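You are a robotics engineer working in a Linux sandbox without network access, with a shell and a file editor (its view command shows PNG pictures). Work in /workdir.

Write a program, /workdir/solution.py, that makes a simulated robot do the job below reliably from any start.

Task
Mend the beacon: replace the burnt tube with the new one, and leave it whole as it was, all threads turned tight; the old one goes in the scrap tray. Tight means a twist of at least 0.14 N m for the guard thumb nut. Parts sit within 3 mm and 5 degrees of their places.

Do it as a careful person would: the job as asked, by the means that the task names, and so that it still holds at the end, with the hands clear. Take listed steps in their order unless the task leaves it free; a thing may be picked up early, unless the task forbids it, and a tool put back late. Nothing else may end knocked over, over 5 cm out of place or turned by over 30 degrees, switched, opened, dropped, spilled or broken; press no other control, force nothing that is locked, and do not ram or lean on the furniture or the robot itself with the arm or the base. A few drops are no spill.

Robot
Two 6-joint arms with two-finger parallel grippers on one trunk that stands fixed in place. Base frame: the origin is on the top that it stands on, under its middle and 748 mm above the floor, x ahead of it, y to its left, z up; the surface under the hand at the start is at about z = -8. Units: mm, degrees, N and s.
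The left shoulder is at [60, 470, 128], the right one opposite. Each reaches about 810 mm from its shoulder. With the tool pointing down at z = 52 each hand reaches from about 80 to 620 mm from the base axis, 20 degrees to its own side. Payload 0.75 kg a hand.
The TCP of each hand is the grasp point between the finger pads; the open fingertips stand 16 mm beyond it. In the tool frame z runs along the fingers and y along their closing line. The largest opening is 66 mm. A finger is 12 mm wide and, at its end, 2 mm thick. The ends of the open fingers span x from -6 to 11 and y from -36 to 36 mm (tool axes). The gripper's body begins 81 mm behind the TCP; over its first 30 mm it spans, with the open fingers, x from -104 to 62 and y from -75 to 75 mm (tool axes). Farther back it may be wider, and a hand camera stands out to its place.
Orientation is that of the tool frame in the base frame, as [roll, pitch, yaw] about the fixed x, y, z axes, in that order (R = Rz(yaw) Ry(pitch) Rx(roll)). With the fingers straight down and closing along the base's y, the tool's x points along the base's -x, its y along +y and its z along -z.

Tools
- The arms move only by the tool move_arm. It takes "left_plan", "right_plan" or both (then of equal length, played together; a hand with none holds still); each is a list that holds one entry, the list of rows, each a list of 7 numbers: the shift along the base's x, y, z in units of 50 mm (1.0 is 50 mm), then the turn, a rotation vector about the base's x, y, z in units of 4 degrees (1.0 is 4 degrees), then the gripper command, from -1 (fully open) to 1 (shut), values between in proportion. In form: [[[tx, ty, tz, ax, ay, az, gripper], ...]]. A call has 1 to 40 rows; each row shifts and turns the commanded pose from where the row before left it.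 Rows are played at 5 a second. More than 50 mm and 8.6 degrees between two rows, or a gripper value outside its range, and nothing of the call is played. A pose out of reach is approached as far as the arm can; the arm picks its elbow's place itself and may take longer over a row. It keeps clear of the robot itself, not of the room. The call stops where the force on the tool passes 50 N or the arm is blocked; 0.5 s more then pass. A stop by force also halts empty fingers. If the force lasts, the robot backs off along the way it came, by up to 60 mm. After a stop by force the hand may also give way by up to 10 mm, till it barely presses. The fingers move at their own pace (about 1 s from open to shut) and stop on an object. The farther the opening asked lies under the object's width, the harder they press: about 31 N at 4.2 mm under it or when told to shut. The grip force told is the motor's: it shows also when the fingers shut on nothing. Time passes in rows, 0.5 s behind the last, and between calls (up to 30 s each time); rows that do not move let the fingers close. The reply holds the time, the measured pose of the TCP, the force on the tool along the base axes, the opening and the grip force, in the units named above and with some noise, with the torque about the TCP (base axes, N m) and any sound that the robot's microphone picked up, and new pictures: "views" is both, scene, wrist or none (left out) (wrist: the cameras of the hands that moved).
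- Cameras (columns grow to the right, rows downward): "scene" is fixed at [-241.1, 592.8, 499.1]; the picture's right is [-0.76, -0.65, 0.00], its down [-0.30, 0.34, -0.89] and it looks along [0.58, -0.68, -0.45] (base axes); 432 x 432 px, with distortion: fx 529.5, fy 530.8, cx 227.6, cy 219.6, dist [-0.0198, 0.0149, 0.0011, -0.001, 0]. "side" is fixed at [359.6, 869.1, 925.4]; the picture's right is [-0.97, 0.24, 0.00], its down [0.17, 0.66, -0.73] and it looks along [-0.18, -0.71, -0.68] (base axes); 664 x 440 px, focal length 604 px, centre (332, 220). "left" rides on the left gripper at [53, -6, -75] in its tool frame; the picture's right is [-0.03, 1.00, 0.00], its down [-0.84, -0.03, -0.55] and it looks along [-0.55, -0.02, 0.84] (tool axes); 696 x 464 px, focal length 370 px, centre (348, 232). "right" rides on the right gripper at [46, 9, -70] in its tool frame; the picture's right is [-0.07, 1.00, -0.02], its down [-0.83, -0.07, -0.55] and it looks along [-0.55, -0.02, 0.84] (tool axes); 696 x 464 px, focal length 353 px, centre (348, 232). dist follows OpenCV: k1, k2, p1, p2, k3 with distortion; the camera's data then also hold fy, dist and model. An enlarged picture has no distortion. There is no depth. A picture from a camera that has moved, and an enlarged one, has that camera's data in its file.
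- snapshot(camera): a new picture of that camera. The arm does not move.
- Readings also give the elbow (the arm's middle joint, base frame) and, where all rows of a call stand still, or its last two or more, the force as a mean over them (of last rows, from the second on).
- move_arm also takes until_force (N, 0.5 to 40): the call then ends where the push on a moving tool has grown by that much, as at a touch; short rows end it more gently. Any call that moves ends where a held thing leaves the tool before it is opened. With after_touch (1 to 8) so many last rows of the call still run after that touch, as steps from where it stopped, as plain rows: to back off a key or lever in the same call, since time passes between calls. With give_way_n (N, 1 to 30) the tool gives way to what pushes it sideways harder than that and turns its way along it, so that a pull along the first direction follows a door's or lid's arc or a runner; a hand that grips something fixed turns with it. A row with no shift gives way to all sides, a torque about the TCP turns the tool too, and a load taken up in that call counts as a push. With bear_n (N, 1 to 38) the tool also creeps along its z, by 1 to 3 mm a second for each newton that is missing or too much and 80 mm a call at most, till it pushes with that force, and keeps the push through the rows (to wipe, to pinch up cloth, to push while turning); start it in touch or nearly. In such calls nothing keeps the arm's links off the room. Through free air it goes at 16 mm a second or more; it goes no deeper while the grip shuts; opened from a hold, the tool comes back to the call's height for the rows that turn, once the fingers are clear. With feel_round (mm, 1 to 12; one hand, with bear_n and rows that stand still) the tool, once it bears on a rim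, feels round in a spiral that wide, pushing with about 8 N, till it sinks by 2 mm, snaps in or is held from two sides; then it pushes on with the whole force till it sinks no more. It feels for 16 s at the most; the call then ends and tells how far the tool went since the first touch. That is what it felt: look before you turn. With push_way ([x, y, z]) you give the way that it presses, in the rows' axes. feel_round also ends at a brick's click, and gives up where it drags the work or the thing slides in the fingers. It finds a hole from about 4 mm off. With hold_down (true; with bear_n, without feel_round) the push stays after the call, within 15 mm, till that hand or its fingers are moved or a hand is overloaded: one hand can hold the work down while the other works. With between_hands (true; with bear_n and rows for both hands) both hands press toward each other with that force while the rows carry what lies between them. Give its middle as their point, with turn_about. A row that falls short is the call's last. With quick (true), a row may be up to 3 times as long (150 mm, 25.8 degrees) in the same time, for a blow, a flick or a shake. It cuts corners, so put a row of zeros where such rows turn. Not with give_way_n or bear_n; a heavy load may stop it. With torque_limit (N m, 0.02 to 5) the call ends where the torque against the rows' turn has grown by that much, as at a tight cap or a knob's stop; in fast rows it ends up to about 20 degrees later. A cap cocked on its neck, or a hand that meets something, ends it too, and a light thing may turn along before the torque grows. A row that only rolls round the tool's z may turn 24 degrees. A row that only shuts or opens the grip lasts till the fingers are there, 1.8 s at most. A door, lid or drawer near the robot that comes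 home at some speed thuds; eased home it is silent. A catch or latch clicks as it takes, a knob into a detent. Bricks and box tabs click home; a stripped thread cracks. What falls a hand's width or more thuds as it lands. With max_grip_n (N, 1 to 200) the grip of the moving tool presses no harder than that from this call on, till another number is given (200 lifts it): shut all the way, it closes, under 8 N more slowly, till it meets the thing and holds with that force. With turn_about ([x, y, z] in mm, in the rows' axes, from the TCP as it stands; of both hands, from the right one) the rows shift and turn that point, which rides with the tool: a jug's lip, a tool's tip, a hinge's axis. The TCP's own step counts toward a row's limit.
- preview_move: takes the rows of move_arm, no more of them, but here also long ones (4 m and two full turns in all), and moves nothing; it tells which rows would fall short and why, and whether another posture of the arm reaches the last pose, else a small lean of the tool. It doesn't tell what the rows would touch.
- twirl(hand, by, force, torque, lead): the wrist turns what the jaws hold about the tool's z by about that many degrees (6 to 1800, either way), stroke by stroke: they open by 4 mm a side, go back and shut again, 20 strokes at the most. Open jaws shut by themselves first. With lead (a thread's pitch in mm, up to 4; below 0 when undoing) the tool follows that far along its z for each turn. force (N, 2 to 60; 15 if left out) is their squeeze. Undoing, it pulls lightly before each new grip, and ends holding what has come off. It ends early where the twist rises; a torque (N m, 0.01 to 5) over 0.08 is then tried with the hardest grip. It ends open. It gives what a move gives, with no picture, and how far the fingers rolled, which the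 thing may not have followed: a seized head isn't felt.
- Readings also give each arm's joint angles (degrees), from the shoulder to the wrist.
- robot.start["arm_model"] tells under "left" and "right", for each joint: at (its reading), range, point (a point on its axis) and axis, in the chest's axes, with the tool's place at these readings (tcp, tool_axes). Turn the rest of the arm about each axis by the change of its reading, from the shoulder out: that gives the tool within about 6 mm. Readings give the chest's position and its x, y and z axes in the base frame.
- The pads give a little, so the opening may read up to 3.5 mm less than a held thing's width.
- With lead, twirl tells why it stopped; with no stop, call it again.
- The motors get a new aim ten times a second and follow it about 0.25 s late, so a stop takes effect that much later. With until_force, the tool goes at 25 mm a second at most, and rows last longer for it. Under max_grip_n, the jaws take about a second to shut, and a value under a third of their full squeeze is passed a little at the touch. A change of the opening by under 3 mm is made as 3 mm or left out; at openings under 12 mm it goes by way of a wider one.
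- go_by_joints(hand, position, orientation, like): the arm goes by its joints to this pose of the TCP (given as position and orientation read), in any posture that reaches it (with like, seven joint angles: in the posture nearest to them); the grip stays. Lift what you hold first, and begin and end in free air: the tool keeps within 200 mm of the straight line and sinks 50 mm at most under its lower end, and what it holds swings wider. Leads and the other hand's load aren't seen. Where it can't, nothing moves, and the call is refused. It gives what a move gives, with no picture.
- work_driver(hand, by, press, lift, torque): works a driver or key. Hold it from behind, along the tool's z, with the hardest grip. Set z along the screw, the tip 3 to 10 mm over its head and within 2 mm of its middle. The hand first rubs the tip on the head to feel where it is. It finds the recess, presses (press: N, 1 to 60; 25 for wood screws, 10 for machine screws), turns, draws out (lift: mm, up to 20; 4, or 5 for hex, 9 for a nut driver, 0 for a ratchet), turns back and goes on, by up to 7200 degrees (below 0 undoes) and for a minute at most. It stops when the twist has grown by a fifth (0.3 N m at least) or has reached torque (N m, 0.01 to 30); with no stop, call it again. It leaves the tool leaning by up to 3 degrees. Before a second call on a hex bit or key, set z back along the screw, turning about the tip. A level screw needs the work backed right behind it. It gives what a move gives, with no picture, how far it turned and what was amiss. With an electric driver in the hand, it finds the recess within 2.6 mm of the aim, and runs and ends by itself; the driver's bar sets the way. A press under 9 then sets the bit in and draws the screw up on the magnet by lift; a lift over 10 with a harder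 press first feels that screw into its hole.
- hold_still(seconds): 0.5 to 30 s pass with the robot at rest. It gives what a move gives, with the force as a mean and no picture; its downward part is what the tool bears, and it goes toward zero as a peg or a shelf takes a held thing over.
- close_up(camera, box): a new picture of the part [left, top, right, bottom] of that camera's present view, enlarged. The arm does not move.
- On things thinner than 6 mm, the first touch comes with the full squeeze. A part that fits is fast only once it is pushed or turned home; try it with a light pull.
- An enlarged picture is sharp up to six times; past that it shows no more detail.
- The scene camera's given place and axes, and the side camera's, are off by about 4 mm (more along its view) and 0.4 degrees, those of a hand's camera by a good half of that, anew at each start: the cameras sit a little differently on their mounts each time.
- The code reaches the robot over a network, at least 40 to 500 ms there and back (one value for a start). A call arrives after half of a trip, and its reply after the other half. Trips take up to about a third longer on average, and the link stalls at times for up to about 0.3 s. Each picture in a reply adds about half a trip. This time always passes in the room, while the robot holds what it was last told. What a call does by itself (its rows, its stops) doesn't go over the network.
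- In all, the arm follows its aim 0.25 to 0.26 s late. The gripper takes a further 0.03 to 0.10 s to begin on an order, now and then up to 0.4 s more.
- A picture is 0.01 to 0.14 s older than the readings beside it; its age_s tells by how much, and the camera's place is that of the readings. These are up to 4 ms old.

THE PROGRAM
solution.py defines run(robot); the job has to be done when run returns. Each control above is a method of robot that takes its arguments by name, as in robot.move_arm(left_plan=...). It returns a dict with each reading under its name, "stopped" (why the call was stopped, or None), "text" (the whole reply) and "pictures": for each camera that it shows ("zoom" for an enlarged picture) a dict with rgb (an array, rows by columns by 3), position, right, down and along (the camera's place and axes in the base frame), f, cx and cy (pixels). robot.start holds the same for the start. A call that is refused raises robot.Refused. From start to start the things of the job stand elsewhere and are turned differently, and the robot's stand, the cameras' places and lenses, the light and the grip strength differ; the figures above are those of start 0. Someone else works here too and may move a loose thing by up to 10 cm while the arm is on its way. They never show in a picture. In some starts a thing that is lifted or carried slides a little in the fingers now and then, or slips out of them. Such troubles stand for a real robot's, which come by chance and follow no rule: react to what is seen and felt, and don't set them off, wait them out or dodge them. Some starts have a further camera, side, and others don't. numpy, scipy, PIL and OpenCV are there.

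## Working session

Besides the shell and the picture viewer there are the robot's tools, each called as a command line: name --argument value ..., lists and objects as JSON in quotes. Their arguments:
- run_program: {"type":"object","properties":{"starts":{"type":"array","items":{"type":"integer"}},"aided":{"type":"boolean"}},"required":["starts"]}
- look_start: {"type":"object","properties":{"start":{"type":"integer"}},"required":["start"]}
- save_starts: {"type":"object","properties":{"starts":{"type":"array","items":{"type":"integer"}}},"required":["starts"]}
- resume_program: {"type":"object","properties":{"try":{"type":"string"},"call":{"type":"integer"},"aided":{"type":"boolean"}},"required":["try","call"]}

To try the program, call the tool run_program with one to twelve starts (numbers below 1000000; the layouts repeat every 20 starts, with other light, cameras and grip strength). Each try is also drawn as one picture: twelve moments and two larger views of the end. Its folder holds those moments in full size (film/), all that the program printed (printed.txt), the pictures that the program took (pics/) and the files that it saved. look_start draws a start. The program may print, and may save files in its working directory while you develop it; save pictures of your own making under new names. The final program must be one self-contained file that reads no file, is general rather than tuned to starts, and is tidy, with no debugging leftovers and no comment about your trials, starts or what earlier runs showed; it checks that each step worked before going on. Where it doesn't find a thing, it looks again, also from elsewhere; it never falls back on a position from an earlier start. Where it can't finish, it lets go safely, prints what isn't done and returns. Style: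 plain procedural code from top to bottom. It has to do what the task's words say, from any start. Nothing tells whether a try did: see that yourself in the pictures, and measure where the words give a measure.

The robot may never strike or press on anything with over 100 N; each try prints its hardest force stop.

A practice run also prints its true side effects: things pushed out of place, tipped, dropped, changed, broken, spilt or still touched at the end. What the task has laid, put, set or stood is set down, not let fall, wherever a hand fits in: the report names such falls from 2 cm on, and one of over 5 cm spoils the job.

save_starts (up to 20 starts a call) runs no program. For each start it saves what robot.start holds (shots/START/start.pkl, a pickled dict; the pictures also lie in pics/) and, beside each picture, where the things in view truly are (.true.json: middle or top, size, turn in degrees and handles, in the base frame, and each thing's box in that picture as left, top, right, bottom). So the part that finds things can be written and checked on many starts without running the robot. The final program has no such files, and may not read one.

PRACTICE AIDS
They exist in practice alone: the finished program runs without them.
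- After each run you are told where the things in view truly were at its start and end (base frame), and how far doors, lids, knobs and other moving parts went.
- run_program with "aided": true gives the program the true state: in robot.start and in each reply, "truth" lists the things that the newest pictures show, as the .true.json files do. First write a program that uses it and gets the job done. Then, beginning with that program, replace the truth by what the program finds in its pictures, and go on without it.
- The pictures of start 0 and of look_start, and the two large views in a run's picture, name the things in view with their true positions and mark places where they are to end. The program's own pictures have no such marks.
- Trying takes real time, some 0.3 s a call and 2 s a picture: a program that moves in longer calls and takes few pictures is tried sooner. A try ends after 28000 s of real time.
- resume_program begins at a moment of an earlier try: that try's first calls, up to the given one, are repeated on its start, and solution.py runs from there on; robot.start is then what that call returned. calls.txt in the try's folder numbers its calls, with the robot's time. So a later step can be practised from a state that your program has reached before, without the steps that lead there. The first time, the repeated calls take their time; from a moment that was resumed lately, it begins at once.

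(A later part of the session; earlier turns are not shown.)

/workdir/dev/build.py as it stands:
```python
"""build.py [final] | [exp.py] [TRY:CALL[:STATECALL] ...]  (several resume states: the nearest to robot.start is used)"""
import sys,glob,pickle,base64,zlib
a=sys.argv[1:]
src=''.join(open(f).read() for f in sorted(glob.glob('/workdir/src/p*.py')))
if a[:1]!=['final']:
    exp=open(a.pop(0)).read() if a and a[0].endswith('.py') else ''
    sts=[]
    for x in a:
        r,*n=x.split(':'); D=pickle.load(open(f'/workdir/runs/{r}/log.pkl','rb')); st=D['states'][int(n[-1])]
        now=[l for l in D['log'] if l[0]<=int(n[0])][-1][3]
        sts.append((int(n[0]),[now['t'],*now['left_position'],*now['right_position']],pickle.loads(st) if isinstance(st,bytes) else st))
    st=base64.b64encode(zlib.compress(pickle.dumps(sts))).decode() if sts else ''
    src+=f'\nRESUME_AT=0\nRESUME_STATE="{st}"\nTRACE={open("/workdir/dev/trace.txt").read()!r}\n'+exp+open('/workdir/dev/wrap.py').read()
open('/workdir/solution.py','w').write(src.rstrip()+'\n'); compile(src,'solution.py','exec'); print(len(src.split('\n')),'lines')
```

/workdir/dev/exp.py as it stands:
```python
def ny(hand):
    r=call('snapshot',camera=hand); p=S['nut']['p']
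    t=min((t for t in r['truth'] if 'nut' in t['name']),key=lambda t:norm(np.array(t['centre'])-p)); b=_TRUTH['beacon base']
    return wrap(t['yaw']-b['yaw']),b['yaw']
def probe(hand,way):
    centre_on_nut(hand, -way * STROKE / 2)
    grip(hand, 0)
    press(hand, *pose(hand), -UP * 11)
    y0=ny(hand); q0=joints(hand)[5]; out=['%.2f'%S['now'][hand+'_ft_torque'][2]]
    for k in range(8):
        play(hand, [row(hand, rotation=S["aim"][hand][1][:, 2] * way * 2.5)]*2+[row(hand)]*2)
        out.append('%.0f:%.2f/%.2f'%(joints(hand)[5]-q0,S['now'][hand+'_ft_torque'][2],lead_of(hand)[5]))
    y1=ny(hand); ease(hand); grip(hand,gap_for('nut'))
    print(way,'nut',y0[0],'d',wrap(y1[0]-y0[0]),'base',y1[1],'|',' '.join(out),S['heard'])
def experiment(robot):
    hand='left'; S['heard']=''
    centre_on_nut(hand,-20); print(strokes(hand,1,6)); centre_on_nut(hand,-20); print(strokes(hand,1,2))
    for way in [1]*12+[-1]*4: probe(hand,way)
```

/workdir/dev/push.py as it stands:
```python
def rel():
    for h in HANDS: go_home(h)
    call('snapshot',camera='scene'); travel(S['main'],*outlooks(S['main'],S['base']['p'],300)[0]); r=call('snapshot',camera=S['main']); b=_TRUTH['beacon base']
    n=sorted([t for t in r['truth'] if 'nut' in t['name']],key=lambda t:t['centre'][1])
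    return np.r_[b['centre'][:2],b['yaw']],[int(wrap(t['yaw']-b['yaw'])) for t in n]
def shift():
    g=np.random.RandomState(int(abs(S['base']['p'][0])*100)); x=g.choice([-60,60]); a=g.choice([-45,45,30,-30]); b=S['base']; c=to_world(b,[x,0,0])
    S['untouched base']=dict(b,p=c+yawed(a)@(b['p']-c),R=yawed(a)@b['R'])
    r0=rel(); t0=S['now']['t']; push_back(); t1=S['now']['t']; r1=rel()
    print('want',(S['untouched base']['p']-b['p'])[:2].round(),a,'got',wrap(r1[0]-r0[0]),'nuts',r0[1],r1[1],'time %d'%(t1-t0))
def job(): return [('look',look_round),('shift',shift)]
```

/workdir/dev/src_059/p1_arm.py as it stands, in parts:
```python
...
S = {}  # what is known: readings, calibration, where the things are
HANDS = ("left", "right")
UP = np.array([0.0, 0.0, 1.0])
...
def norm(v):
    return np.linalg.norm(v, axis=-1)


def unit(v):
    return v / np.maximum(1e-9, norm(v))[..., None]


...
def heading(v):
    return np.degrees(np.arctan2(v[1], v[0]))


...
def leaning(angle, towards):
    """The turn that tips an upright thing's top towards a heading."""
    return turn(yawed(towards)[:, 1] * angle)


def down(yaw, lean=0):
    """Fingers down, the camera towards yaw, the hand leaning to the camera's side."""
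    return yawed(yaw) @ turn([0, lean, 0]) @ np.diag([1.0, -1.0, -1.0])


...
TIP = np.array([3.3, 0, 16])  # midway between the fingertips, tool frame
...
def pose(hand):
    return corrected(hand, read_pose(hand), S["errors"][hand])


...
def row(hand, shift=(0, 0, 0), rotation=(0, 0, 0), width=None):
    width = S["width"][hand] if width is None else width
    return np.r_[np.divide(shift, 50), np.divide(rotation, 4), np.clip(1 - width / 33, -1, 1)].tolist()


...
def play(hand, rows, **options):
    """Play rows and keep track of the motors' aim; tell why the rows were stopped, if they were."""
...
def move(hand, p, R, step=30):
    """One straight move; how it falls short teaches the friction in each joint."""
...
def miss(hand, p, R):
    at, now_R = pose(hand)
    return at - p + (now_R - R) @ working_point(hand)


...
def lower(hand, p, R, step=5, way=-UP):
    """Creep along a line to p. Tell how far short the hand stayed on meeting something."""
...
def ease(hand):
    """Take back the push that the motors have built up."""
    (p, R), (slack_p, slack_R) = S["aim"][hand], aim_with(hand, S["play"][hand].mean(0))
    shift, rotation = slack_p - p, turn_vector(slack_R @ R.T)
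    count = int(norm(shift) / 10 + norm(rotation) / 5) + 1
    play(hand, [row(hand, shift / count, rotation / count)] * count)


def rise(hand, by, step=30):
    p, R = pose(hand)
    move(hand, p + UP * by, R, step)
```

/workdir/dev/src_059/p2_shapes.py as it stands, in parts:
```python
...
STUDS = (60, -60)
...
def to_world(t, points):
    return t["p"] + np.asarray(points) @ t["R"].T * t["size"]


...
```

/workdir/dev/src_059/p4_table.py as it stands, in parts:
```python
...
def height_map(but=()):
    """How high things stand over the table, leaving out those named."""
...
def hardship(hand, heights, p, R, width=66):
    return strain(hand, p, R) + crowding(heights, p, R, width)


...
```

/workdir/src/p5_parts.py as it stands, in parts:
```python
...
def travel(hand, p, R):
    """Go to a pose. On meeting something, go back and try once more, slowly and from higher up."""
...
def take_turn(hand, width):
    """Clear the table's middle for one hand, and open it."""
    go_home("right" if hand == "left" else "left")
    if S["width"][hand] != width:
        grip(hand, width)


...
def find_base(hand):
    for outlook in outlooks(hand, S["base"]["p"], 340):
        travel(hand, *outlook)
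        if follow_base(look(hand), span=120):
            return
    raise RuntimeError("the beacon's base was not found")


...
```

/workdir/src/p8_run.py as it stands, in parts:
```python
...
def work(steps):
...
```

run_program --starts '[1,2,3,4,5,6,7,9,11,13,15,17]' --aided true

```text
start 1: the program ran to its end; ended at 164 s after 103 calls; force stops 0; side effects: none; picture: runs/060_start1/film.png
truly, at the start (base frame, mm): beacon base middle [228.0, -30.0, 27.0], turned -59.0 degrees; new tube middle [269.0, 99.0, 14.0], turned -37.0 degrees; amber dome middle [228.0, -30.0, 69.0], turned -59.0 degrees; wire guard middle [228.0, -30.0, 82.0], turned -59.0 degrees; guard thumb nut middle [199.0, 20.0, 46.0], turned -59.0 degrees; guard thumb nut middle [258.0, -80.0, 46.0], turned -59.0 degrees; scrap top [277.0, -273.0, 3.0], turned -95.0 degrees; leaflet middle [478.0, 108.0, 141.0], turned -92.0 degrees; alarm clock middle [495.0, -515.0, 72.0], turned -116.0 degrees; scrap tray middle [277.0, -273.0, 16.0], turned -95.0 degrees; spare tube holder middle [266.0, 338.0, 9.0], turned -55.0 degrees
truly, at the end (base frame, mm): beacon base middle [197.0, -44.0, 27.0], turned -84.0 degrees; new tube middle [269.0, 99.0, 14.0], turned -37.0 degrees; amber dome middle [199.0, -43.0, 69.0], turned -82.0 degrees; wire guard middle [197.0, -44.0, 82.0], turned -84.0 degrees; guard thumb nut middle [191.0, 14.0, 46.0], turned -84.0 degrees; guard thumb nut middle [204.0, -101.0, 46.0], turned -84.0 degrees; scrap top [277.0, -273.0, 3.0], turned -95.0 degrees; scrap tray middle [277.0, -273.0, 16.0], turned -95.0 degrees; spare tube holder middle [266.0, 338.0, 9.0], turned -55.0 degrees; fuse bin middle [444.0, 512.0, 64.0], turned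 -108.0 degrees; alarm clock middle [495.0, -515.0, 72.0], turned -116.0 degrees; leaflet middle [478.0, 108.0, 141.0], turned -92.0 degrees
want [-29.  -8.] -30 got [-31. -14. -25.] nuts [0, 0] [0, 0] time 41

start 2: the program ran to its end; ended at 164 s after 108 calls; force stops 0; side effects: none; picture: runs/060_start2/film.png
truly, at the start (base frame, mm): beacon base middle [157.0, 206.0, 25.0], turned -96.0 degrees; new tube middle [436.0, 444.0, 13.0], turned -146.0 degrees; amber dome middle [157.0, 206.0, 67.0], turned -96.0 degrees; wire guard middle [157.0, 206.0, 80.0], turned -96.0 degrees; guard thumb nut middle [163.0, 263.0, 46.0], turned 36.0 degrees; guard thumb nut middle [152.0, 148.0, 46.0], turned 144.0 degrees; scrap top [406.0, -192.0, 2.0], turned -71.0 degrees; spare tube holder middle [334.0, 418.0, 7.0], turned -121.0 degrees; alarm clock middle [652.0, -440.0, 75.0], turned -127.0 degrees; scrap tray middle [406.0, -192.0, 17.0], turned -71.0 degrees; fuse bin middle [490.0, 631.0, 65.0], turned -90.0 degrees; leaflet middle [521.0, 130.0, 134.0], turned -86.0 degrees
truly, at the end (base frame, mm): beacon base middle [202.0, 187.0, 25.0], turned -134.0 degrees; new tube middle [436.0, 444.0, 13.0], turned -146.0 degrees; amber dome middle [201.0, 187.0, 67.0], turned -133.0 degrees; wire guard middle [201.0, 187.0, 80.0], turned -134.0 degrees; guard thumb nut middle [242.0, 228.0, 46.0], turned -7.0 degrees; guard thumb nut middle [162.0, 145.0, 46.0], turned 106.0 degrees; scrap top [406.0, -192.0, 2.0], turned -71.0 degrees; spare tube holder middle [334.0, 418.0, 7.0], turned -121.0 degrees; scrap tray middle [406.0, -192.0, 17.0], turned -71.0 degrees; leaflet middle [521.0, 130.0, 134.0], turned -86.0 degrees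; fuse bin middle [490.0, 631.0, 65.0], turned -90.0 degrees
want [ 39. -20.] -45 got [ 45. -19. -38.] nuts [-120, 132] [-120, 127] time 46

start 3: the program ran to its end; ended at 365 s after 300 calls; force stops 0; side effects: beacon nut was turned back after it was tightened; picture: runs/060_start3/film.png
truly, at the start (base frame, mm): beacon base middle [241.0, 7.0, 22.0], turned -76.0 degrees; new tube middle [166.0, 282.0, 9.0], turned -135.0 degrees; amber dome middle [241.0, 7.0, 66.0], turned -76.0 degrees; wire guard middle [241.0, 7.0, 79.0], turned -76.0 degrees; guard thumb nut middle [226.0, 65.0, 44.0], turned 96.0 degrees; guard thumb nut middle [255.0, -51.0, 44.0], turned -10.0 degrees; scrap top [284.0, -259.0, -2.0], turned -95.0 degrees; leaflet middle [469.0, 81.0, 121.0], turned -99.0 degrees; scrap tray middle [284.0, -259.0, 13.0], turned -95.0 degrees; spare tube holder middle [304.0, 351.0, 33.0], turned -93.0 degrees
truly, at the end (base frame, mm): beacon base middle [241.0, 7.0, 22.0], turned -77.0 degrees; new tube middle [166.0, 282.0, 9.0], turned -135.0 degrees; amber dome middle [241.0, 7.0, 66.0], turned -77.0 degrees; wire guard middle [241.0, 7.0, 79.0], turned -77.0 degrees; guard thumb nut middle [228.0, 65.0, 45.0], turned -34.0 degrees; guard thumb nut middle [255.0, -51.0, 44.0], turned -11.0 degrees; scrap top [284.0, -259.0, -2.0], turned -95.0 degrees; spare tube holder middle [304.0, 351.0, 33.0], turned -93.0 degrees; scrap tray middle [284.0, -259.0, 13.0], turned -95.0 degrees; alarm clock middle [431.0, -556.0, 73.0], turned -159.0 degrees; fuse bin middle [537.0, 514.0, 54.0], turned -95.0 degrees; leaflet middle [469.0, 81.0, 121.0], turned -99.0 degrees
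Stopped by RuntimeError('the beacon could not be pushed back'). Not done: shift

start 4: the program ran to its end; ended at 166 s after 114 calls; force stops 0; side effects: none; picture: runs/060_start4/film.png
truly, at the start (base frame, mm): beacon base middle [151.0, 179.0, 25.0], turned -29.0 degrees; new tube middle [275.0, 251.0, 12.0], turned -80.0 degrees; amber dome middle [151.0, 179.0, 68.0], turned -29.0 degrees; wire guard middle [151.0, 179.0, 81.0], turned -29.0 degrees; guard thumb nut middle [100.0, 207.0, 46.0], turned -173.0 degrees; guard thumb nut middle [202.0, 150.0, 46.0], turned 95.0 degrees; scrap top [354.0, -195.0, 1.0], turned -94.0 degrees; alarm clock middle [662.0, -427.0, 71.0], turned -59.0 degrees; spare tube holder middle [247.0, 396.0, 7.0], turned -123.0 degrees; fuse bin middle [355.0, 619.0, 58.0], turned -77.0 degrees; scrap tray middle [354.0, -195.0, 15.0], turned -94.0 degrees; leaflet middle [463.0, 181.0, 126.0], turned -75.0 degrees
truly, at the end (base frame, mm): beacon base middle [170.0, 205.0, 25.0], turned -3.0 degrees; new tube middle [277.0, 253.0, 12.0], turned -83.0 degrees; amber dome middle [169.0, 203.0, 68.0], turned -6.0 degrees; wire guard middle [169.0, 205.0, 81.0], turned -2.0 degrees; guard thumb nut middle [111.0, 208.0, 46.0], turned -147.0 degrees; guard thumb nut middle [228.0, 203.0, 46.0], turned 106.0 degrees; scrap top [354.0, -195.0, 1.0], turned -94.0 degrees; spare tube holder middle [247.0, 396.0, 7.0], turned -123.0 degrees; leaflet middle [463.0, 181.0, 126.0], turned -75.0 degrees; scrap tray middle [354.0, -195.0, 15.0], turned -94.0 degrees; fuse bin middle [355.0, 619.0, 58.0], turned -77.0 degrees
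want [ 8. 29.] 30 got [19. 26. 26.] nuts [124, -144] [109, -144] time 50

start 5: the program ran to its end; ended at 214 s after 114 calls; force stops 0; side effects: none; picture: runs/060_start5/film.png
truly, at the start (base frame, mm): beacon base middle [249.0, 62.0, 20.0], turned -127.0 degrees; new tube middle [408.0, 134.0, 8.0], turned -33.0 degrees; amber dome middle [249.0, 62.0, 64.0], turned -127.0 degrees; wire guard middle [249.0, 61.0, 77.0], turned -127.0 degrees; guard thumb nut middle [286.0, 109.0, 42.0], turned 128.0 degrees; guard thumb nut middle [213.0, 15.0, 42.0], turned 9.0 degrees; scrap top [362.0, -290.0, -4.0], turned -95.0 degrees; spare tube holder middle [392.0, 253.0, 2.0], turned -88.0 degrees; scrap tray middle [362.0, -290.0, 10.0], turned -95.0 degrees; leaflet middle [577.0, 49.0, 117.0], turned -87.0 degrees
truly, at the end (base frame, mm): beacon base middle [283.0, 36.0, 20.0], turned -162.0 degrees; new tube middle [408.0, 134.0, 8.0], turned -33.0 degrees; amber dome middle [282.0, 38.0, 64.0], turned -159.0 degrees; wire guard middle [282.0, 36.0, 77.0], turned -162.0 degrees; guard thumb nut middle [340.0, 54.0, 42.0], turned 89.0 degrees; guard thumb nut middle [226.0, 18.0, 42.0], turned -26.0 degrees; scrap top [362.0, -290.0, -4.0], turned -95.0 degrees; scrap tray middle [362.0, -290.0, 10.0], turned -95.0 degrees; spare tube holder middle [392.0, 253.0, 2.0], turned -88.0 degrees; fuse bin middle [573.0, 527.0, 60.0], turned -80.0 degrees
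want [ 23. -39.] -45 got [ 34. -26. -35.] nuts [136, -105] [136, -109] time 69

start 6: the program ran to its end; ended at 247 s after 178 calls; force stops 0; side effects: none; picture: runs/060_start6/film.png
truly, at the start (base frame, mm): beacon base middle [175.0, 117.0, 25.0], turned -92.0 degrees; new tube middle [351.0, 322.0, 12.0], turned 132.0 degrees; amber dome middle [175.0, 117.0, 69.0], turned -92.0 degrees; wire guard middle [175.0, 117.0, 82.0], turned -92.0 degrees; guard thumb nut middle [177.0, 177.0, 46.0], turned -92.0 degrees; guard thumb nut middle [172.0, 57.0, 47.0], turned 20.0 degrees; scrap top [215.0, -211.0, 0.0], turned 97.0 degrees; leaflet middle [453.0, -165.0, 128.0], turned -101.0 degrees; spare tube holder middle [335.0, 176.0, 6.0], turned -125.0 degrees; scrap tray middle [215.0, -211.0, 14.0], turned 97.0 degrees; fuse bin middle [519.0, 437.0, 54.0], turned -85.0 degrees
truly, at the end (base frame, mm): beacon base middle [225.0, 125.0, 25.0], turned -51.0 degrees; new tube middle [351.0, 322.0, 12.0], turned 132.0 degrees; amber dome middle [223.0, 124.0, 69.0], turned -53.0 degrees; wire guard middle [225.0, 125.0, 82.0], turned -51.0 degrees; guard thumb nut middle [188.0, 172.0, 46.0], turned -51.0 degrees; guard thumb nut middle [263.0, 78.0, 47.0], turned 58.0 degrees; scrap top [215.0, -211.0, 0.0], turned 97.0 degrees; leaflet middle [453.0, -165.0, 128.0], turned -101.0 degrees; scrap tray middle [215.0, -211.0, 14.0], turned 97.0 degrees; fuse bin middle [519.0, 437.0, 54.0], turned -85.0 degrees; alarm clock middle [464.0, -557.0, 73.0], turned -57.0 degrees; spare tube holder middle [335.0, 176.0, 6.0], turned -125.0 degrees
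want [43. 16.] 45 got [50.  8. 41.] nuts [112, 0] [109, 0] time 119

start 7: the program ran to its end; ended at 389 s after 308 calls; force stops 0; side effects: beacon nut was turned back after it was tightened; picture: runs/060_start7/film.png
truly, at the start (base frame, mm): beacon base middle [150.0, 5.0, 24.0], turned -89.0 degrees; new tube middle [215.0, 339.0, 11.0], turned -177.0 degrees; amber dome middle [150.0, 5.0, 66.0], turned -89.0 degrees; wire guard middle [150.0, 5.0, 80.0], turned -89.0 degrees; guard thumb nut middle [149.0, 64.0, 44.0], turned -89.0 degrees; guard thumb nut middle [150.0, -53.0, 44.0], turned 51.0 degrees; scrap top [259.0, -253.0, 0.0], turned -105.0 degrees; leaflet middle [471.0, 151.0, 135.0], turned -96.0 degrees; scrap tray middle [259.0, -253.0, 13.0], turned -105.0 degrees; spare tube holder middle [312.0, 406.0, 34.0], turned 140.0 degrees; alarm clock middle [483.0, -538.0, 67.0], turned -127.0 degrees
truly, at the end (base frame, mm): beacon base middle [120.0, 4.0, 24.0], turned -114.0 degrees; new tube middle [215.0, 339.0, 11.0], turned -177.0 degrees; amber dome middle [122.0, 5.0, 66.0], turned -113.0 degrees; wire guard middle [120.0, 5.0, 80.0], turned -114.0 degrees; guard thumb nut middle [144.0, 58.0, 44.0], turned -114.0 degrees; guard thumb nut middle [96.0, -49.0, 44.0], turned 89.0 degrees; scrap top [259.0, -253.0, 0.0], turned -105.0 degrees; spare tube holder middle [312.0, 406.0, 34.0], turned 140.0 degrees; scrap tray middle [259.0, -253.0, 13.0], turned -105.0 degrees; leaflet middle [471.0, 151.0, 135.0], turned -96.0 degrees; alarm clock middle [483.0, -538.0, 67.0], turned -127.0 degrees; fuse bin middle [477.0, 582.0, 63.0], turned -102.0 degrees
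Stopped by RuntimeError('the beacon could not be pushed back'). Not done: shift

start 9: the program ran to its end; ended at 173 s after 110 calls; force stops 0; side effects: none; picture: runs/060_start9/film.png
truly, at the start (base frame, mm): beacon base middle [133.0, 111.0, 25.0], turned -99.0 degrees; new tube middle [264.0, -72.0, 13.0], turned -158.0 degrees; amber dome middle [133.0, 111.0, 67.0], turned -99.0 degrees; wire guard middle [133.0, 111.0, 81.0], turned -99.0 degrees; guard thumb nut middle [142.0, 168.0, 46.0], turned 169.0 degrees; guard thumb nut middle [124.0, 54.0, 45.0], turned -99.0 degrees; scrap top [146.0, -209.0, 2.0], turned -74.0 degrees; leaflet middle [476.0, -161.0, 127.0], turned -95.0 degrees; spare tube holder middle [352.0, 215.0, 7.0], turned -148.0 degrees; scrap tray middle [146.0, -209.0, 14.0], turned -74.0 degrees; fuse bin middle [527.0, 412.0, 63.0], turned -102.0 degrees
truly, at the end (base frame, mm): beacon base middle [165.0, 111.0, 25.0], turned -75.0 degrees; new tube middle [264.0, -72.0, 13.0], turned -158.0 degrees; amber dome middle [164.0, 111.0, 67.0], turned -77.0 degrees; wire guard middle [165.0, 111.0, 81.0], turned -75.0 degrees; guard thumb nut middle [151.0, 167.0, 46.0], turned -167.0 degrees; guard thumb nut middle [180.0, 54.0, 45.0], turned -75.0 degrees; scrap top [146.0, -209.0, 2.0], turned -74.0 degrees; leaflet middle [476.0, -161.0, 127.0], turned -95.0 degrees; fuse bin middle [527.0, 412.0, 63.0], turned -102.0 degrees; spare tube holder middle [352.0, 215.0, 7.0], turned -148.0 degrees; scrap tray middle [146.0, -209.0, 14.0], turned -74.0 degrees; alarm clock middle [423.0, -662.0, 80.0], turned -113.0 degrees
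want [30.  3.] 30 got [32.  0. 24.] nuts [0, -92] [0, -92] time 50

start 11: the program ran to its end; ended at 213 s after 135 calls; force stops 0; side effects: none; picture: runs/060_start11/film.png
truly, at the start (base frame, mm): beacon base middle [186.0, 166.0, 24.0], turned -29.0 degrees; new tube middle [339.0, 210.0, 11.0], turned 33.0 degrees; amber dome middle [186.0, 166.0, 67.0], turned -29.0 degrees; wire guard middle [186.0, 166.0, 81.0], turned -29.0 degrees; guard thumb nut middle [134.0, 195.0, 46.0], turned 172.0 degrees; guard thumb nut middle [238.0, 137.0, 45.0], turned 85.0 degrees; scrap top [249.0, -52.0, 0.0], turned -121.0 degrees; alarm clock middle [438.0, -503.0, 68.0], turned -100.0 degrees; spare tube holder middle [365.0, 357.0, 6.0], turned -71.0 degrees; fuse bin middle [562.0, 530.0, 59.0], turned -97.0 degrees
truly, at the end (base frame, mm): beacon base middle [204.0, 192.0, 24.0], turned -4.0 degrees; new tube middle [339.0, 210.0, 11.0], turned 33.0 degrees; amber dome middle [203.0, 189.0, 67.0], turned -5.0 degrees; wire guard middle [203.0, 191.0, 81.0], turned -4.0 degrees; guard thumb nut middle [145.0, 196.0, 46.0], turned -162.0 degrees; guard thumb nut middle [263.0, 187.0, 45.0], turned 83.0 degrees; scrap top [249.0, -52.0, 0.0], turned -121.0 degrees; spare tube holder middle [365.0, 357.0, 6.0], turned -71.0 degrees; alarm clock middle [438.0, -503.0, 68.0], turned -100.0 degrees; fuse bin middle [562.0, 530.0, 59.0], turned -97.0 degrees; scrap tray middle [249.0, -52.0, 13.0], turned -121.0 degrees
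want [ 8. 30.] 30 got [18. 26. 25.] nuts [114, -159] [87, -158] time 85

start 13: the program ran to its end; ended at 199 s after 120 calls; force stops 0; side effects: none; picture: runs/060_start13/film.png
truly, at the start (base frame, mm): beacon base middle [201.0, 54.0, 25.0], turned -129.0 degrees; new tube middle [186.0, 321.0, 12.0], turned 42.0 degrees; amber dome middle [201.0, 54.0, 69.0], turned -129.0 degrees; wire guard middle [201.0, 54.0, 83.0], turned -129.0 degrees; guard thumb nut middle [239.0, 101.0, 46.0], turned -129.0 degrees; guard thumb nut middle [163.0, 7.0, 46.0], turned -129.0 degrees; scrap top [381.0, -252.0, 1.0], turned -86.0 degrees; scrap tray middle [381.0, -252.0, 15.0], turned -86.0 degrees; leaflet middle [567.0, -15.0, 135.0], turned -94.0 degrees; spare tube holder middle [452.0, 353.0, 36.0], turned -52.0 degrees
truly, at the end (base frame, mm): beacon base middle [164.0, 91.0, 25.0], turned -171.0 degrees; new tube middle [186.0, 321.0, 12.0], turned 42.0 degrees; amber dome middle [165.0, 88.0, 69.0], turned -169.0 degrees; wire guard middle [164.0, 91.0, 83.0], turned -171.0 degrees; guard thumb nut middle [224.0, 100.0, 46.0], turned -171.0 degrees; guard thumb nut middle [105.0, 81.0, 46.0], turned -171.0 degrees; scrap top [381.0, -252.0, 1.0], turned -86.0 degrees; spare tube holder middle [452.0, 353.0, 36.0], turned -52.0 degrees; scrap tray middle [381.0, -252.0, 15.0], turned -86.0 degrees; alarm clock middle [522.0, -498.0, 70.0], turned -89.0 degrees; fuse bin middle [605.0, 526.0, 61.0], turned -44.0 degrees
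want [-22.  41.] -45 got [-37.  37. -42.] nuts [0, 0] [0, 0] time 69

start 15: the program ran to its end; ended at 338 s after 306 calls; force stops 0; side effects: none; picture: runs/060_start15/film.png
truly, at the start (base frame, mm): beacon base middle [161.0, 46.0, 24.0], turned -65.0 degrees; new tube middle [26.0, 241.0, 11.0], turned -116.0 degrees; amber dome middle [160.0, 47.0, 68.0], turned -65.0 degrees; wire guard middle [160.0, 47.0, 81.0], turned -65.0 degrees; guard thumb nut middle [135.0, 100.0, 46.0], turned -108.0 degrees; guard thumb nut middle [186.0, -8.0, 45.0], turned 107.0 degrees; scrap top [186.0, -234.0, 0.0], turned -89.0 degrees; leaflet middle [380.0, -4.0, 131.0], turned -91.0 degrees; scrap tray middle [186.0, -234.0, 15.0], turned -89.0 degrees; spare tube holder middle [267.0, 336.0, 35.0], turned -23.0 degrees; alarm clock middle [384.0, -496.0, 77.0], turned -122.0 degrees
truly, at the end (base frame, mm): beacon base middle [131.0, 39.0, 24.0], turned -40.0 degrees; new tube middle [26.0, 241.0, 11.0], turned -116.0 degrees; amber dome middle [133.0, 40.0, 68.0], turned -43.0 degrees; wire guard middle [132.0, 39.0, 81.0], turned -40.0 degrees; guard thumb nut middle [85.0, 77.0, 46.0], turned -108.0 degrees; guard thumb nut middle [177.0, 1.0, 45.0], turned 132.0 degrees; scrap top [186.0, -234.0, 0.0], turned -89.0 degrees; spare tube holder middle [267.0, 336.0, 35.0], turned -23.0 degrees; alarm clock middle [384.0, -496.0, 77.0], turned -122.0 degrees; fuse bin middle [402.0, 544.0, 62.0], turned -93.0 degrees; scrap tray middle [186.0, -234.0, 15.0], turned -89.0 degrees; leaflet middle [380.0, -4.0, 131.0], turned -91.0 degrees
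Stopped by RuntimeError('the beacon could not be pushed back'). Not done: shift

start 17: the program ran to its end; ended at 416 s after 306 calls; force stops 0; side effects: beacon nut was turned back after it was tightened; picture: runs/060_start17/film.png
truly, at the start (base frame, mm): beacon base middle [252.0, -43.0, 23.0], turned -84.0 degrees; new tube middle [141.0, 142.0, 10.0], turned 124.0 degrees; amber dome middle [252.0, -43.0, 67.0], turned -84.0 degrees; wire guard middle [252.0, -43.0, 80.0], turned -84.0 degrees; guard thumb nut middle [246.0, 17.0, 46.0], turned -19.0 degrees; guard thumb nut middle [258.0, -102.0, 45.0], turned -142.0 degrees; scrap top [343.0, -207.0, -1.0], turned -78.0 degrees; leaflet middle [472.0, 129.0, 132.0], turned -87.0 degrees; scrap tray middle [343.0, -207.0, 12.0], turned -78.0 degrees; alarm clock middle [516.0, -434.0, 71.0], turned -66.0 degrees; spare tube holder middle [293.0, 387.0, 5.0], turned -80.0 degrees
truly, at the end (base frame, mm): beacon base middle [267.0, -41.0, 23.0], turned -96.0 degrees; new tube middle [141.0, 142.0, 10.0], turned 124.0 degrees; amber dome middle [264.0, -41.0, 67.0], turned -95.0 degrees; wire guard middle [266.0, -40.0, 80.0], turned -96.0 degrees; guard thumb nut middle [273.0, 19.0, 47.0], turned -26.0 degrees; guard thumb nut middle [261.0, -100.0, 45.0], turned -154.0 degrees; scrap top [343.0, -207.0, -1.0], turned -78.0 degrees; spare tube holder middle [293.0, 387.0, 5.0], turned -80.0 degrees; scrap tray middle [343.0, -207.0, 12.0], turned -78.0 degrees; alarm clock middle [516.0, -434.0, 71.0], turned -66.0 degrees; leaflet middle [472.0, 129.0, 132.0], turned -87.0 degrees; fuse bin middle [434.0, 599.0, 56.0], turned -57.0 degrees
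Stopped by RuntimeError('the beacon could not be pushed back'). Not done: shift
```

```bash
cd /workdir; diff -r src dev/src_059 | head -60; cat dev/lg.py; python dev/lg.py 060_start3 56 85 | cut -c1-220
```

```text
diff -r src/p5_parts.py dev/src_059/p5_parts.py
50c50
<         S["things"][t["name"]] = dict(resting(t["kind"], t["p"])[0][0], R=yawed(heading(t["R"][:, 0])))
---
>         S["things"][t["name"]] = resting(t["kind"], t["p"])[0][0]
diff -r src/p6_nuts.py dev/src_059/p6_nuts.py
56d55
<     S.setdefault("untouched base", S["base"])
230,254d228
< 
< 
< def drift(x):
<     """How far the base's end at x has slid sideways during the work."""
<     across = S["base"]["R"][:, 1]
<     return across * ((to_world(S["base"], [x, 0, 0]) - to_world(S["untouched base"], [x, 0, 0])) @ across)
< 
< 
< def push_back():
<     """Slide the beacon back to its place, end by end, with an open finger against a nut so as not to twist it."""
<     for _ in range(4):
<         x = max(STUDS, key=lambda x: norm(drift(x)))
<         if norm(drift(x)) < 20:
<             return
<         hand = choose_stance(x)
<         reach_nut(hand, sight_on_beacon(hand, "nut", x, nut_pose) or seated("nut", x))
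<         for _ in range(8):
<             if norm(drift(x)) > 6:
<                 way, stride = -unit(drift(x)), min(15, norm(drift(x)))
<                 p, R = turning_pose(S["nut"])
<                 move(hand, p + way * (stride + 4.5), R, 5)
<                 S["nut"] = dict(S["nut"], p=S["nut"]["p"] + way * stride)
<                 centre_on_nut(hand, 0)
<         let_go(hand, S["nut"])
<     raise RuntimeError("the beacon could not be pushed back")
diff -r src/p8_run.py dev/src_059/p8_run.py
38c38
<     return steps + [("leave the beacon in its place", push_back)]
---
>     return steps
"""lg.py RUN from to : per-call poses"""
exec(open('/workdir/dev/lib.py').read())
a=sys.argv[1:]; D=load(a[0]); lo,hi=int(a[1]),int(a[2])
for n,c,k,r in D['log']:
    if lo<=n<=hi and c!='snapshot':
      S['now']=r
      for h in HANDS:
        if h+'_plan' in k or k.get('hand')==h:
            rows=np.array(k[h+'_plan'][0]) if h+'_plan' in k else np.zeros((1,7)); p,R=pose(h)
            print(n,h[0],'r%d'%len(rows),'d',(rows[:,:3].sum(0)*50).round(1),'tip',(p+R@TIP).round(1),'miss',(p+R@TIP-r['goal'][0]-r['goal'][1]@TIP).round(1) if r.get('goal') else '-','q',joints(h).round(0),'F',r[h+'_ft_force'],'T',r[h+'_ft_torque'][2],'w',r[h+'_width'],r[h+'_grasp_force'],r['stopped'] or '', r['lead'][h].round(1).ravel() if len(a)>3 else '')
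56 l r2 d [0. 0. 0.] tip [211.8  65.9 225.1] miss - q [-69.  27.  57.   1.  97.  -0.] F [-1.7, 7.2, -3.4] T 0.07 w 30.0 0.1  
57 l r5 d [  6.   39.  -81.5] tip [216.   98.4 139.3] miss [-2.1  0.1 -0.1] q [-67.  18.  85.  -0.  73.  10.] F [1.8, -6.5, 0.8] T 0.09 w 30.0 0.0  
59 l r3 d [  8.3 -37.4  -0.9] tip [226.7  65.8 141. ] miss [ 0.7 -0.1 -1.3] q [-67.  25.  76.   0.  76.  10.] F [-1.5, 6.2, -1.7] T -0.07 w 30.0 0.1  
60 l r3 d [ -2.4  10.6 -42.8] tip [225.1  72.8 104.4] miss [ 1.  -0.2  1.7] q [-67.  25.  82.   0.  69.  10.] F [1.1, -0.4, 2.4] T 0.08 w 30.0 0.0  
61 l r3 d [ -1.1  -7.8 -41.5] tip [225.3  65.3  61.5] miss [-0.7  0.1 -1.2] q [-67.  29.  85.   0.  62.  10.] F [0.5, -0.9, 2.7] T 0.01 w 30.0 0.0  
63 l r1 d [ 1.1  0.2 -7. ] tip [225.5  65.6  54.3] miss [-0.4  0.4 -0.1] q [-67.  30.  86.   0.  61.   9.] F [0.9, -1.5, 3.0] T -0.09 w 30.0 0.0  
64 l r1 d [ 0.6 -0.2 -7. ] tip [226.6  65.1  46.1] miss [ 0.6 -0.1 -1.2] q [-67.  30.  87.   1.  59.   9.] F [0.5, 0.3, 1.7] T -0.05 w 30.0 0.1  
65 l r1 d [-1.  -0.  -2.5] tip [226.7  64.7  44.1] miss [ 0.8 -0.5  0.5] q [-67.  31.  87.   1.  59.   9.] F [-0.5, 0.2, 1.2] T 0.06 w 30.0 0.0  
66 l r2 d [0. 0. 0.] tip [226.5  65.   44. ] miss - q [-67.  31.  87.   0.  59.  10.] F [0.8, 1.1, 1.9] T 0.06 w 19.5 30.9  
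67 l r2 d [0. 0. 0.] tip [226.4  65.   44. ] miss - q [-67.  31.  87.   0.  59.  10.] F [1.4, -1.2, 2.8] T 0.04 w 29.5 0.1  
68 l r4 d [23.6  2.4  4.1] tip [231.2  65.6  44.2] miss [-13.7  -4.2   0.7] q [-66.  31.  86.  -1.  60.  13.] F [-7.5, 5.9, -0.6] T 0.02 w 30.2 2.5  
70 l r2 d [-17.2  -2.1   3.7] tip [230.6  65.8  43.3] miss [ 4.9  1.4 -1. ] q [-67.  31.  86.   0.  59.  10.] F [2.8, -5.2, -0.7] T -0.03 w 29.5 0.0  
71 l r1 d [-5.4 -1.6 -0. ] tip [227.7  65.6  43.3] miss [2.  1.1 0. ] q [-67.  31.  86.  -0.  59.  10.] F [3.2, -5.7, -1.2] T -0.06 w 29.5 0.0  
72 l r1 d [-0.4 -3.6  0.1] tip [224.9  64.8  43.3] miss [-0.8  0.4 -0. ] q [-67.  31.  86.   0.  59.  10.] F [0.0, 2.6, -2.6] T -0.05 w 29.5 0.1  
73 l r1 d [ 2.7  2.5 -2.2] tip [225.2  64.3  43.4] miss - q [-67.  31.  86.   0.  59.  10.] F [-0.6, -0.7, -1.5] T 0.01 w 29.5 0.0  
74 l r4 d [23.7  4.3 -1.5] tip [232.1  63.   44.6] miss [-12.5  -6.    0.8] q [-66.  31.  85.  -1.  60.  12.] F [-9.5, 3.9, 0.0] T 0.02 w 30.3 2.5  
76 l r2 d [-21.5  -1.8   4.7] tip [230.5  66.3  44.6] miss [ 4.8  1.7 -0.1] q [-67.  31.  86.   0.  59.  10.] F [3.7, -6.0, -1.0] T -0.04 w 29.5 0.1  
77 l r1 d [-4.1 -3.7  0.3] tip [226.3  65.   44.6] miss [ 0.5  0.4 -0. ] q [-67.  31.  86.   0.  59.   9.] F [1.1, -0.7, -2.2] T -0.05 w 29.5 0.1  
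78 l r1 d [ 3.7  2.1 -2.7] tip [226.6  63.9  44.5] miss - q [-67.  31.  86.   0.  59.   9.] F [0.2, -3.3, 0.5] T 0.07 w 29.5 0.1  
79 l r4 d [22.3  4.3 -3.2] tip [232.4  63.2  44.7] miss [-12.3  -5.9   1.1] q [-66.  31.  85.  -1.  60.  12.] F [-7.0, 4.0, 2.5] T 0.03 w 30.3 2.7  
81 l r2 d [-21.7  -2.3   5.4] tip [231.   66.9  43.6] miss [ 5.3  2.4 -1.2] q [-67.  31.  86.   0.  59.  10.] F [2.9, -4.9, -2.0] T -0.05 w 29.5 0.3  
82 l r1 d [-4.  -5.6 -0.5] tip [226.4  65.5  44.1] miss [0.7 0.9 0.5] q [-67.  31.  86.   0.  59.   9.] F [0.2, 1.4, -1.1] T -0.05 w 29.5 0.0  
83 l r1 d [ 3.3  3.6 -1.9] tip [225.9  65.7  44.1] miss - q [-67.  31.  86.   0.  59.   9.] F [-1.3, 0.4, -0.6] T 0.04 w 29.5 0.0  
84 l r4 d [21.6  4.1 -3.5] tip [231.8  65.8  44.3] miss [-12.9  -3.3   0.8] q [-66.  31.  86.  -1.  60.  12.] F [-9.8, 6.5, 3.1] T 0.0 w 30.4 2.9  
```

```bash
cd /workdir; grep -n "^def down" -A8 src/p1_arm.py; grep -n "^def leaning" -A6 src/p1_arm.py; grep -n "^TIP\|^BASE_HEIGHT\|^BLOCK\|^STUDS\|^HOME" -A1 src/*.py; sed -n '/^def footprint/,$p' src/p4_table.py
```

```text
60:def down(yaw, lean=0):
61-    """Fingers down, the camera towards yaw, the hand leaning to the camera's side."""
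62-    return yawed(yaw) @ turn([0, lean, 0]) @ np.diag([1.0, -1.0, -1.0])
63-
64-
65-# -------------------------------------------------------------------- arms
66-
67-SHOULDER = {"left": np.array([60.0, 470, 128]), "right": np.array([60.0, -470, 128])}
68-UPPER_ARM, FOREARM, WRIST_TO_TCP = 305.9, 300.0, 199.75
55:def leaning(angle, towards):
56-    """The turn that tips an upright thing's top towards a heading."""
57-    return turn(yawed(towards)[:, 1] * angle)
58-
59-
60-def down(yaw, lean=0):
61-    """Fingers down, the camera towards yaw, the hand leaning to the camera's side."""
src/p1_arm.py:77:TIP = np.array([3.3, 0, 16])  # midway between the fingertips, tool frame
src/p1_arm.py-78-
--
src/p2_shapes.py:47:STUDS = (60, -60)
src/p2_shapes.py-48-GUARD_RIM = circle(38.95, 2.4)
--
src/p2_shapes.py:82:BLOCK = SHAPES["base"][0][0]
src/p2_shapes.py:83:BASE_HEIGHT = 34
src/p2_shapes.py-84-SEAT = {"tube": 0, "ring": 3.1, "lens": 0, "dome": 0, "guard": 5, "nut": 7.2}  # over the base's top
--
src/p4_table.py:7:HOME = {"left": np.array([330.0, 380, 330]), "right": np.array([310.0, -330, 330])}
src/p4_table.py-8-
def footprint(points):
    """The cells under a convex body."""
    rim = cv2.convexHull(cells(points)[:, ::-1].astype(np.int32))
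    return cv2.fillConvexPoly(np.zeros(GRID.shape[:2], np.uint8), rim, 1) > 0


def distance_from(mask):
    return ndimage.distance_transform_edt(~mask) * CELL


def slope_leaflet(heights, table):
    """The leaflet is a wide board that leans back from a straight foot; bare table may show beneath it."""
    foot = ndimage.binary_opening(heights > 0, np.ones((12, 1))) & np.roll(S["top"], 1, 0) & (GRID[..., 0] > 100)
    inner = GRID[foot & (distance_from(~table) > 20)]
    lines = [(abs((inner @ yawed(yaw))[:, 0] - x).clip(0, 12).sum(), yaw, x)
             for yaw in range(-40, 41) for x in range(100, 700, 4)]
    _, yaw, x = min(lines)
    depth, along, _ = np.moveaxis(GRID @ yawed(yaw) - [x, 0, 0], -1, 0)
    ends = np.sort(along[foot & (abs(depth) < 15)])
    ends = max(np.split(ends, np.flatnonzero(np.diff(ends) > 110) + 1), key=len)
    if len(ends) * CELL > 180:
        board = (depth > -15) & (depth < 210) & (along > ends[0] - 10) & (along < ends[-1] + 10)
        heights[board] = np.maximum(0, 8 + 1.6 * depth[board])


def carve(views):
    """Map the heights of all that is not known by name: what hides the bare table is solid."""
    heights = np.full(GRID.shape[:2], 300.0)
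    for view in views:
        for z in range(288, -1, -12):
            pixels = project(view, GRID + UP * (table_height() + z))
            empty = in_view(view, pixels) & (sample(bare_table(view), pixels) > 0.9)
            heights[empty] = np.minimum(heights[empty], z)
    heights = ndimage.median_filter(heights, 3)
    for t in S["things"].values():
        heights[distance_from(footprint(body(t))) < 18] = 0
    patches = ndimage.label(ndimage.binary_opening(heights == 0, iterations=2))[0]
    S["top"] = patches == patches[tuple(cells(S["base"]["p"]))]
    table = footprint(GRID[S["top"]])
    heights[~table & (GRID[..., 0] > 200)] = 600  # walls
    slope_leaflet(heights, table)
    heights[(GRID[..., 0] < 30) & (abs(GRID[..., 1]) < 350)] = 0  # round the mast there is only air
    S["fixed"] = heights


def height_map(but=()):
    """How high things stand over the table, leaving out those named."""
    heights = S["fixed"].copy()
    x, y = GRID[..., 0], GRID[..., 1]
    heights[np.hypot(x, y) < 60] = 110  # the mast's foot
    heights[(x < 25) & (abs(y) < 30)] = 600  # and its pole
    for name, t in S["things"].items():
        for s in t["shape"][0] if name not in but else ():
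            points = to_world(t, s["points"])
            under = footprint(points)
            heights[under] = np.maximum(heights[under], points[:, 2].max() - table_height())
    return heights


def hand_points(p, R, width):
    """Points all over the hand, but for its fingertips."""
    tip, middle, root = finger_sections(width)
    finger = np.vstack([*np.linspace(tip, middle, 7)[1:], root])
    return p + np.vstack([finger, finger * [1, -1, 1], HAND_POINTS]) @ R.T


def crowding(heights, p, R, width):
    """0 where the hand has room to spare, growing as it comes near things or into them."""
    points = hand_points(p, R, width)
    total = 0
    for spread, weight in ((0, 1), (8, 0.3), (18, 0.05)):
        near = (points + hoop(spread, 0, count=6)[:, None]).reshape(-1, 3)
        depth = heights[tuple(cells(near).T)] + table_height() + 5 - near[:, 2]
        total += weight * (np.clip(depth.max(), 0, 20) + 40 * np.mean(depth > 20))
    return total


def hardship(hand, heights, p, R, width=66):
    return strain(hand, p, R) + crowding(heights, p, R, width)


def facing(target, R, distance, aside=0):
    """Where the TCP has to be for its camera to show a target clear of the fingers."""
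    return target - R @ (CAMERA + distance * unit(np.array([-0.36, aside, 0.93])))


def survey(shift=0):
    """Look over the whole table from above with both hands."""
    for hand in HANDS:
        p, R = pose(hand)
        move(hand, [p[0] - 20, p[1], 330], R)
    views = []
    for hand, side in zip(HANDS, (1, -1)):
        for x, y, lean in ((320, 200, 10), (210, 110, 10), (90, 100, 0), (90, 170, 22), (220, 240, 15)):
            move(hand, [x, side * (y + shift), 330], down(180, -lean), 45)
            views.append(look(hand))
        move(hand, HOME[hand], down(180), 45)
        views.append(look(hand))
        seen = np.vstack([hues(v)[v["image"].mean(-1) > 60] for v in views if v["hand"] == hand])
        counts = ndimage.gaussian_filter(np.histogram2d(*seen.T, 100, [[-1, 1], [-1, 1]])[0], 1)
        common = np.argwhere((counts == ndimage.maximum_filter(counts, 7)) & (counts > 0.2 * counts.max()))
        S["table hue"][hand] = min(common, key=sum) / 50 - 0.99  # the bluest common colour
    return views


# ------------------------------------------------------------- calibration

def whole_beacon(p, R):
    return dict(thing("base", p, R), shape=assembly(S["fitted"]))


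def sight_beacon(views):
    """Find the whole beacon by its amber dome; give the views that agree on it, each with its fit."""
    found = []
    for view in views:
        hue = hues(view)
        amber = ndimage.binary_closing((hue[..., 0] > 0.3) & (hue[..., 1] > 0.7), iterations=4)
        for blob in blobs(amber, 400)[:3]:
            guess = whole_beacon(at_height(view, blob.mean(0), 75) - UP * 45, np.eye(3))
            t = search(view, spun(guess, range(-180, 0, 9)), [20, 20, 0], [9, 9, 15, 3, 3, 5],
                       [view["fingers"]])
            if t["match"] > 0.5 and shown(view, t) > 0.4:
                found.append((view, t))
    if not found:
        return []
    best = max(found, key=lambda pair: pair[1]["match"] * shown(*pair))[1]
    found = [(view, t if t["R"][:, 0] @ best["R"][:, 0] > 0 else dict(t, R=t["R"] @ yawed(180)))
             for view, t in found]
    return [(view, t) for view, t in found
            if norm(t["p"] - best["p"]) < 90 and t["R"][:, 0] @ best["R"][:, 0] > 0.97]


def calibrate(sightings):
    """Find both arms' errors, and the beacon's place and size, from views of it and of the fingers."""
    def unpack(x):
        base = dict(whole_beacon(x[30:33], yawed(x[33])), size=1 + x[34])
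        return dict(left=x[:15], right=x[15:30]), base

    def misses(x, pairs):
        errors, base = unpack(x)
        result = []
        for view, on_base, points, targets, normals, _ in pairs:
            aim_camera(view, errors[view["hand"]])
            pixels = project(view, to_world(base if on_base else view["fingers"], points))
            result.append(((targets - pixels) * normals).sum(1))
        return np.concatenate(result)

    arm_sigma = [1.5, 1.5, 1.5, 3, 3, 3, 1, 1, 1, 2.2, 2.2, 2.2, 0.2, 0.2, 0.2]
    sigma = np.array(arm_sigma * 2 + [1e4, 1e4, 1e4, 1e4, 0.03])
    x = np.r_[np.zeros(30), sightings[-1][1]["p"], heading(sightings[-1][1]["R"][:, 0]), 0]
    fits = [(view, True, dict(t)) for view, t in sightings]
    for view in S["finger views"]:
        fits.append((view, False, fit([dict(view, fingers=NOTHING)], view["fingers"], [3, 3, 3, 0, 0, 0],
                                      reaches=(14, 10, 6, 4, 3, 2))))
    for reach, spreads in ((3, (50, 10, 3, 1)), (3, (1, 1)), (2, (0.7, 0.7))):
        pairs = []
        for view, on_base, t in fits:
            E = edges(view, t, [view["fingers"]] * on_base)
            points, pixels, normals, way, weights = match_edges(view, E, reach)
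            pairs.append((view, on_base, to_local(t, points), pixels + normals * way[:, None], normals, weights))
        weights = np.concatenate([pair[-1] for pair in pairs])
        for spread in spreads:
            now = misses(x, pairs)
            J = np.array([now - misses(x + nudge, pairs) for nudge in np.eye(len(x)) / 1000]).T * 1000
            x += robust_step(J, now, weights * max(spread, 1) ** 2, spread, x, sigma)
        left = misses(x, pairs)
        errors, base = unpack(x)
        fits = [(view, on_base, base if on_base else view["fingers"]) for view, on_base, _ in fits]
    S.update(errors=errors, size=base["size"], base=base, level=base["p"][2])
    S["things"]["base"] = base
    return np.mean(abs(left[weights > 0]) < 1)


def close_sightings(hand, count):
    """See the beacon from near by, in postures as unlike one another as there is room for."""
    heights, target = height_map(), S["base"]["p"] + UP * 20
    home = heading(SHOULDER[hand] - target)
    turns = [leaning(lean, home + side) @ down(yaw) for lean in (0, 15, 30, 45)
             for side in (-60, -30, 0, 30, 60) for yaw in home + np.arange(-100, 101, 25)]
    poses = [(facing(target, R, distance), R) for R in turns for distance in (215, 270)]
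    poses = [(p, R) for p, R in poses if p[2] > target[2] + 125 and hardship(hand, heights, p, R) == 0]
    postures = np.array([joints_for(hand, *pair) for pair in poses]).reshape(-1, 6) * [1, 2, 2, 1.5, 1.5, 0.6]
    chosen = [postures[:, 1].argmax()] if poses else []
    while 0 < len(chosen) < count:
        chosen.append(norm(postures[:, None] - postures[chosen]).min(1).argmax())
    sightings = []
    for i in sorted(set(chosen), key=lambda i: postures[i, 5]):
        if not sightings:
            move(hand, (poses[i][0] + HOME[hand] * [1, 1, 1.3]) / 2, down(180), 45)
        move(hand, *poses[i], 40)
        view = look(hand)
        t = search(view, [S["base"]], [20, 20, 0], [9, 9, 9, 3, 3, 3], [view["fingers"]])
        sightings.append((view, t))
    move(hand, (pose(hand)[0] + HOME[hand] * [1, 1, 1.3]) / 2, down(180), 45)
    move(hand, HOME[hand], down(180), 45)
    return [(view, t) for view, t in sightings if t["match"] > 0.45]


def take_bearings():
    """Survey the table, calibrate the arms on the beacon and give the views."""
    views = survey()
    sightings = sight_beacon(views)
    if not sightings:
        views += survey(60)
        sightings = sight_beacon(views)
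    if not sightings:
        raise RuntimeError("the beacon was not found")
    S["finger views"] = views[2::3]
    calibrate(sightings)
    carve([aim_camera(view, S["errors"][view["hand"]]) for view in views])
    sightings = [(view, S["base"]) for view, _ in sightings]
    S["main"] = min(HANDS, key=lambda hand: norm(SHOULDER[hand] - S["base"]["p"]))
    for hand in HANDS:
        closer = close_sightings(hand, 6 if hand == S["main"] else 4)
        sightings += closer
        views += [view for view, _ in closer]
    if calibrate(sightings) < 0.6:
        raise RuntimeError("the views of the beacon do not agree")
    arrow = [sum(sample(view["image"], project(view, to_world(S["base"], [0, y, 0]))).sum()
                 for view, _ in sightings) for y in (-43.5, 43.5)]
    if arrow[1] > arrow[0]:  # the base's -y is the side with the white arrow
        S["base"]["R"] = S["base"]["R"] @ yawed(180)
    return [aim_camera(view, S["errors"][view["hand"]]) for view in views]
```

```bash
cd /workdir; python - <<'E'
import sys; sys.path.insert(0,'dev')
from ed import *
s=open('src/p6_nuts.py').read(); s=s[:s.index('\n\ndef drift(x):')]
s+='''

# ------------------------------------------------------ the beacon's place

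def drift(x):
    """How far the base's end at x has slid sideways during the work."""
    across = S["base"]["R"][:, 1]
    return across * ((to_world(S["base"], [x, 0, 0]) - to_world(S["untouched base"], [x, 0, 0])) @ across)


def shove(x):
    """Push that end some way back, with shut fingers against the base's side."""
    way, distance, heights = -unit(drift(x)), min(45, norm(drift(x))), height_map()
    beside = to_world(S["base"], [0.9 * x, 0, -18]) - way * (50.3 * S["size"] + 12)
    turns = [leaning(lean, heading(-way)) @ down(heading(-way) + yaw) for lean in (25, 12) for yaw in range(0, 360, 45)]
    hand, p, R = min(((hand, beside - R @ TIP, R) for R in turns for hand in HANDS),
                     key=lambda start: hardship(start[0], heights, *start[1:], 0)
                     + hardship(start[0], S["fixed"], start[1] + way * (distance + 12), start[2], 0))
    take_turn(hand, 0)
    travel(hand, p + UP * 40, R)
    if lower(hand, p, R, 10) < 5:
        for _ in range(round((distance + 50) / 5)):  # the soft wrist trails far behind its aim
            if miss(hand, p, R) @ way > distance + 9 or play(hand, [row(hand, way * 5)]):
                break
        ease(hand)
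    move(hand, pose(hand)[0] - way * 10, R, 5)
    rise(hand, 60)


def push_back():
    for _ in range(7):
        take_turn(S["main"], 66)
        find_base(S["main"])
        x = max(STUDS, key=lambda x: norm(drift(x)))
        if norm(drift(x)) < 22:
            return
        shove(x)
    raise RuntimeError("the beacon could not be pushed back")
'''
open('src/p6_nuts.py','w').write(s)
E
grep -n "^def row" -A5 src/p1_arm.py; python dev/build.py final; python dev/undef.py; python dev/build.py dev/push.py
```

```text
172:def row(hand, shift=(0, 0, 0), rotation=(0, 0, 0), width=None):
173-    width = S["width"][hand] if width is None else width
174-    return np.r_[np.divide(shift, 50), np.divide(rotation, 4), np.clip(1 - width / 33, -1, 1)].tolist()
175-
176-
177-def lead_of(hand):
2244 lines
unused ['bar', 'run']
long lines 0
2338 lines
```

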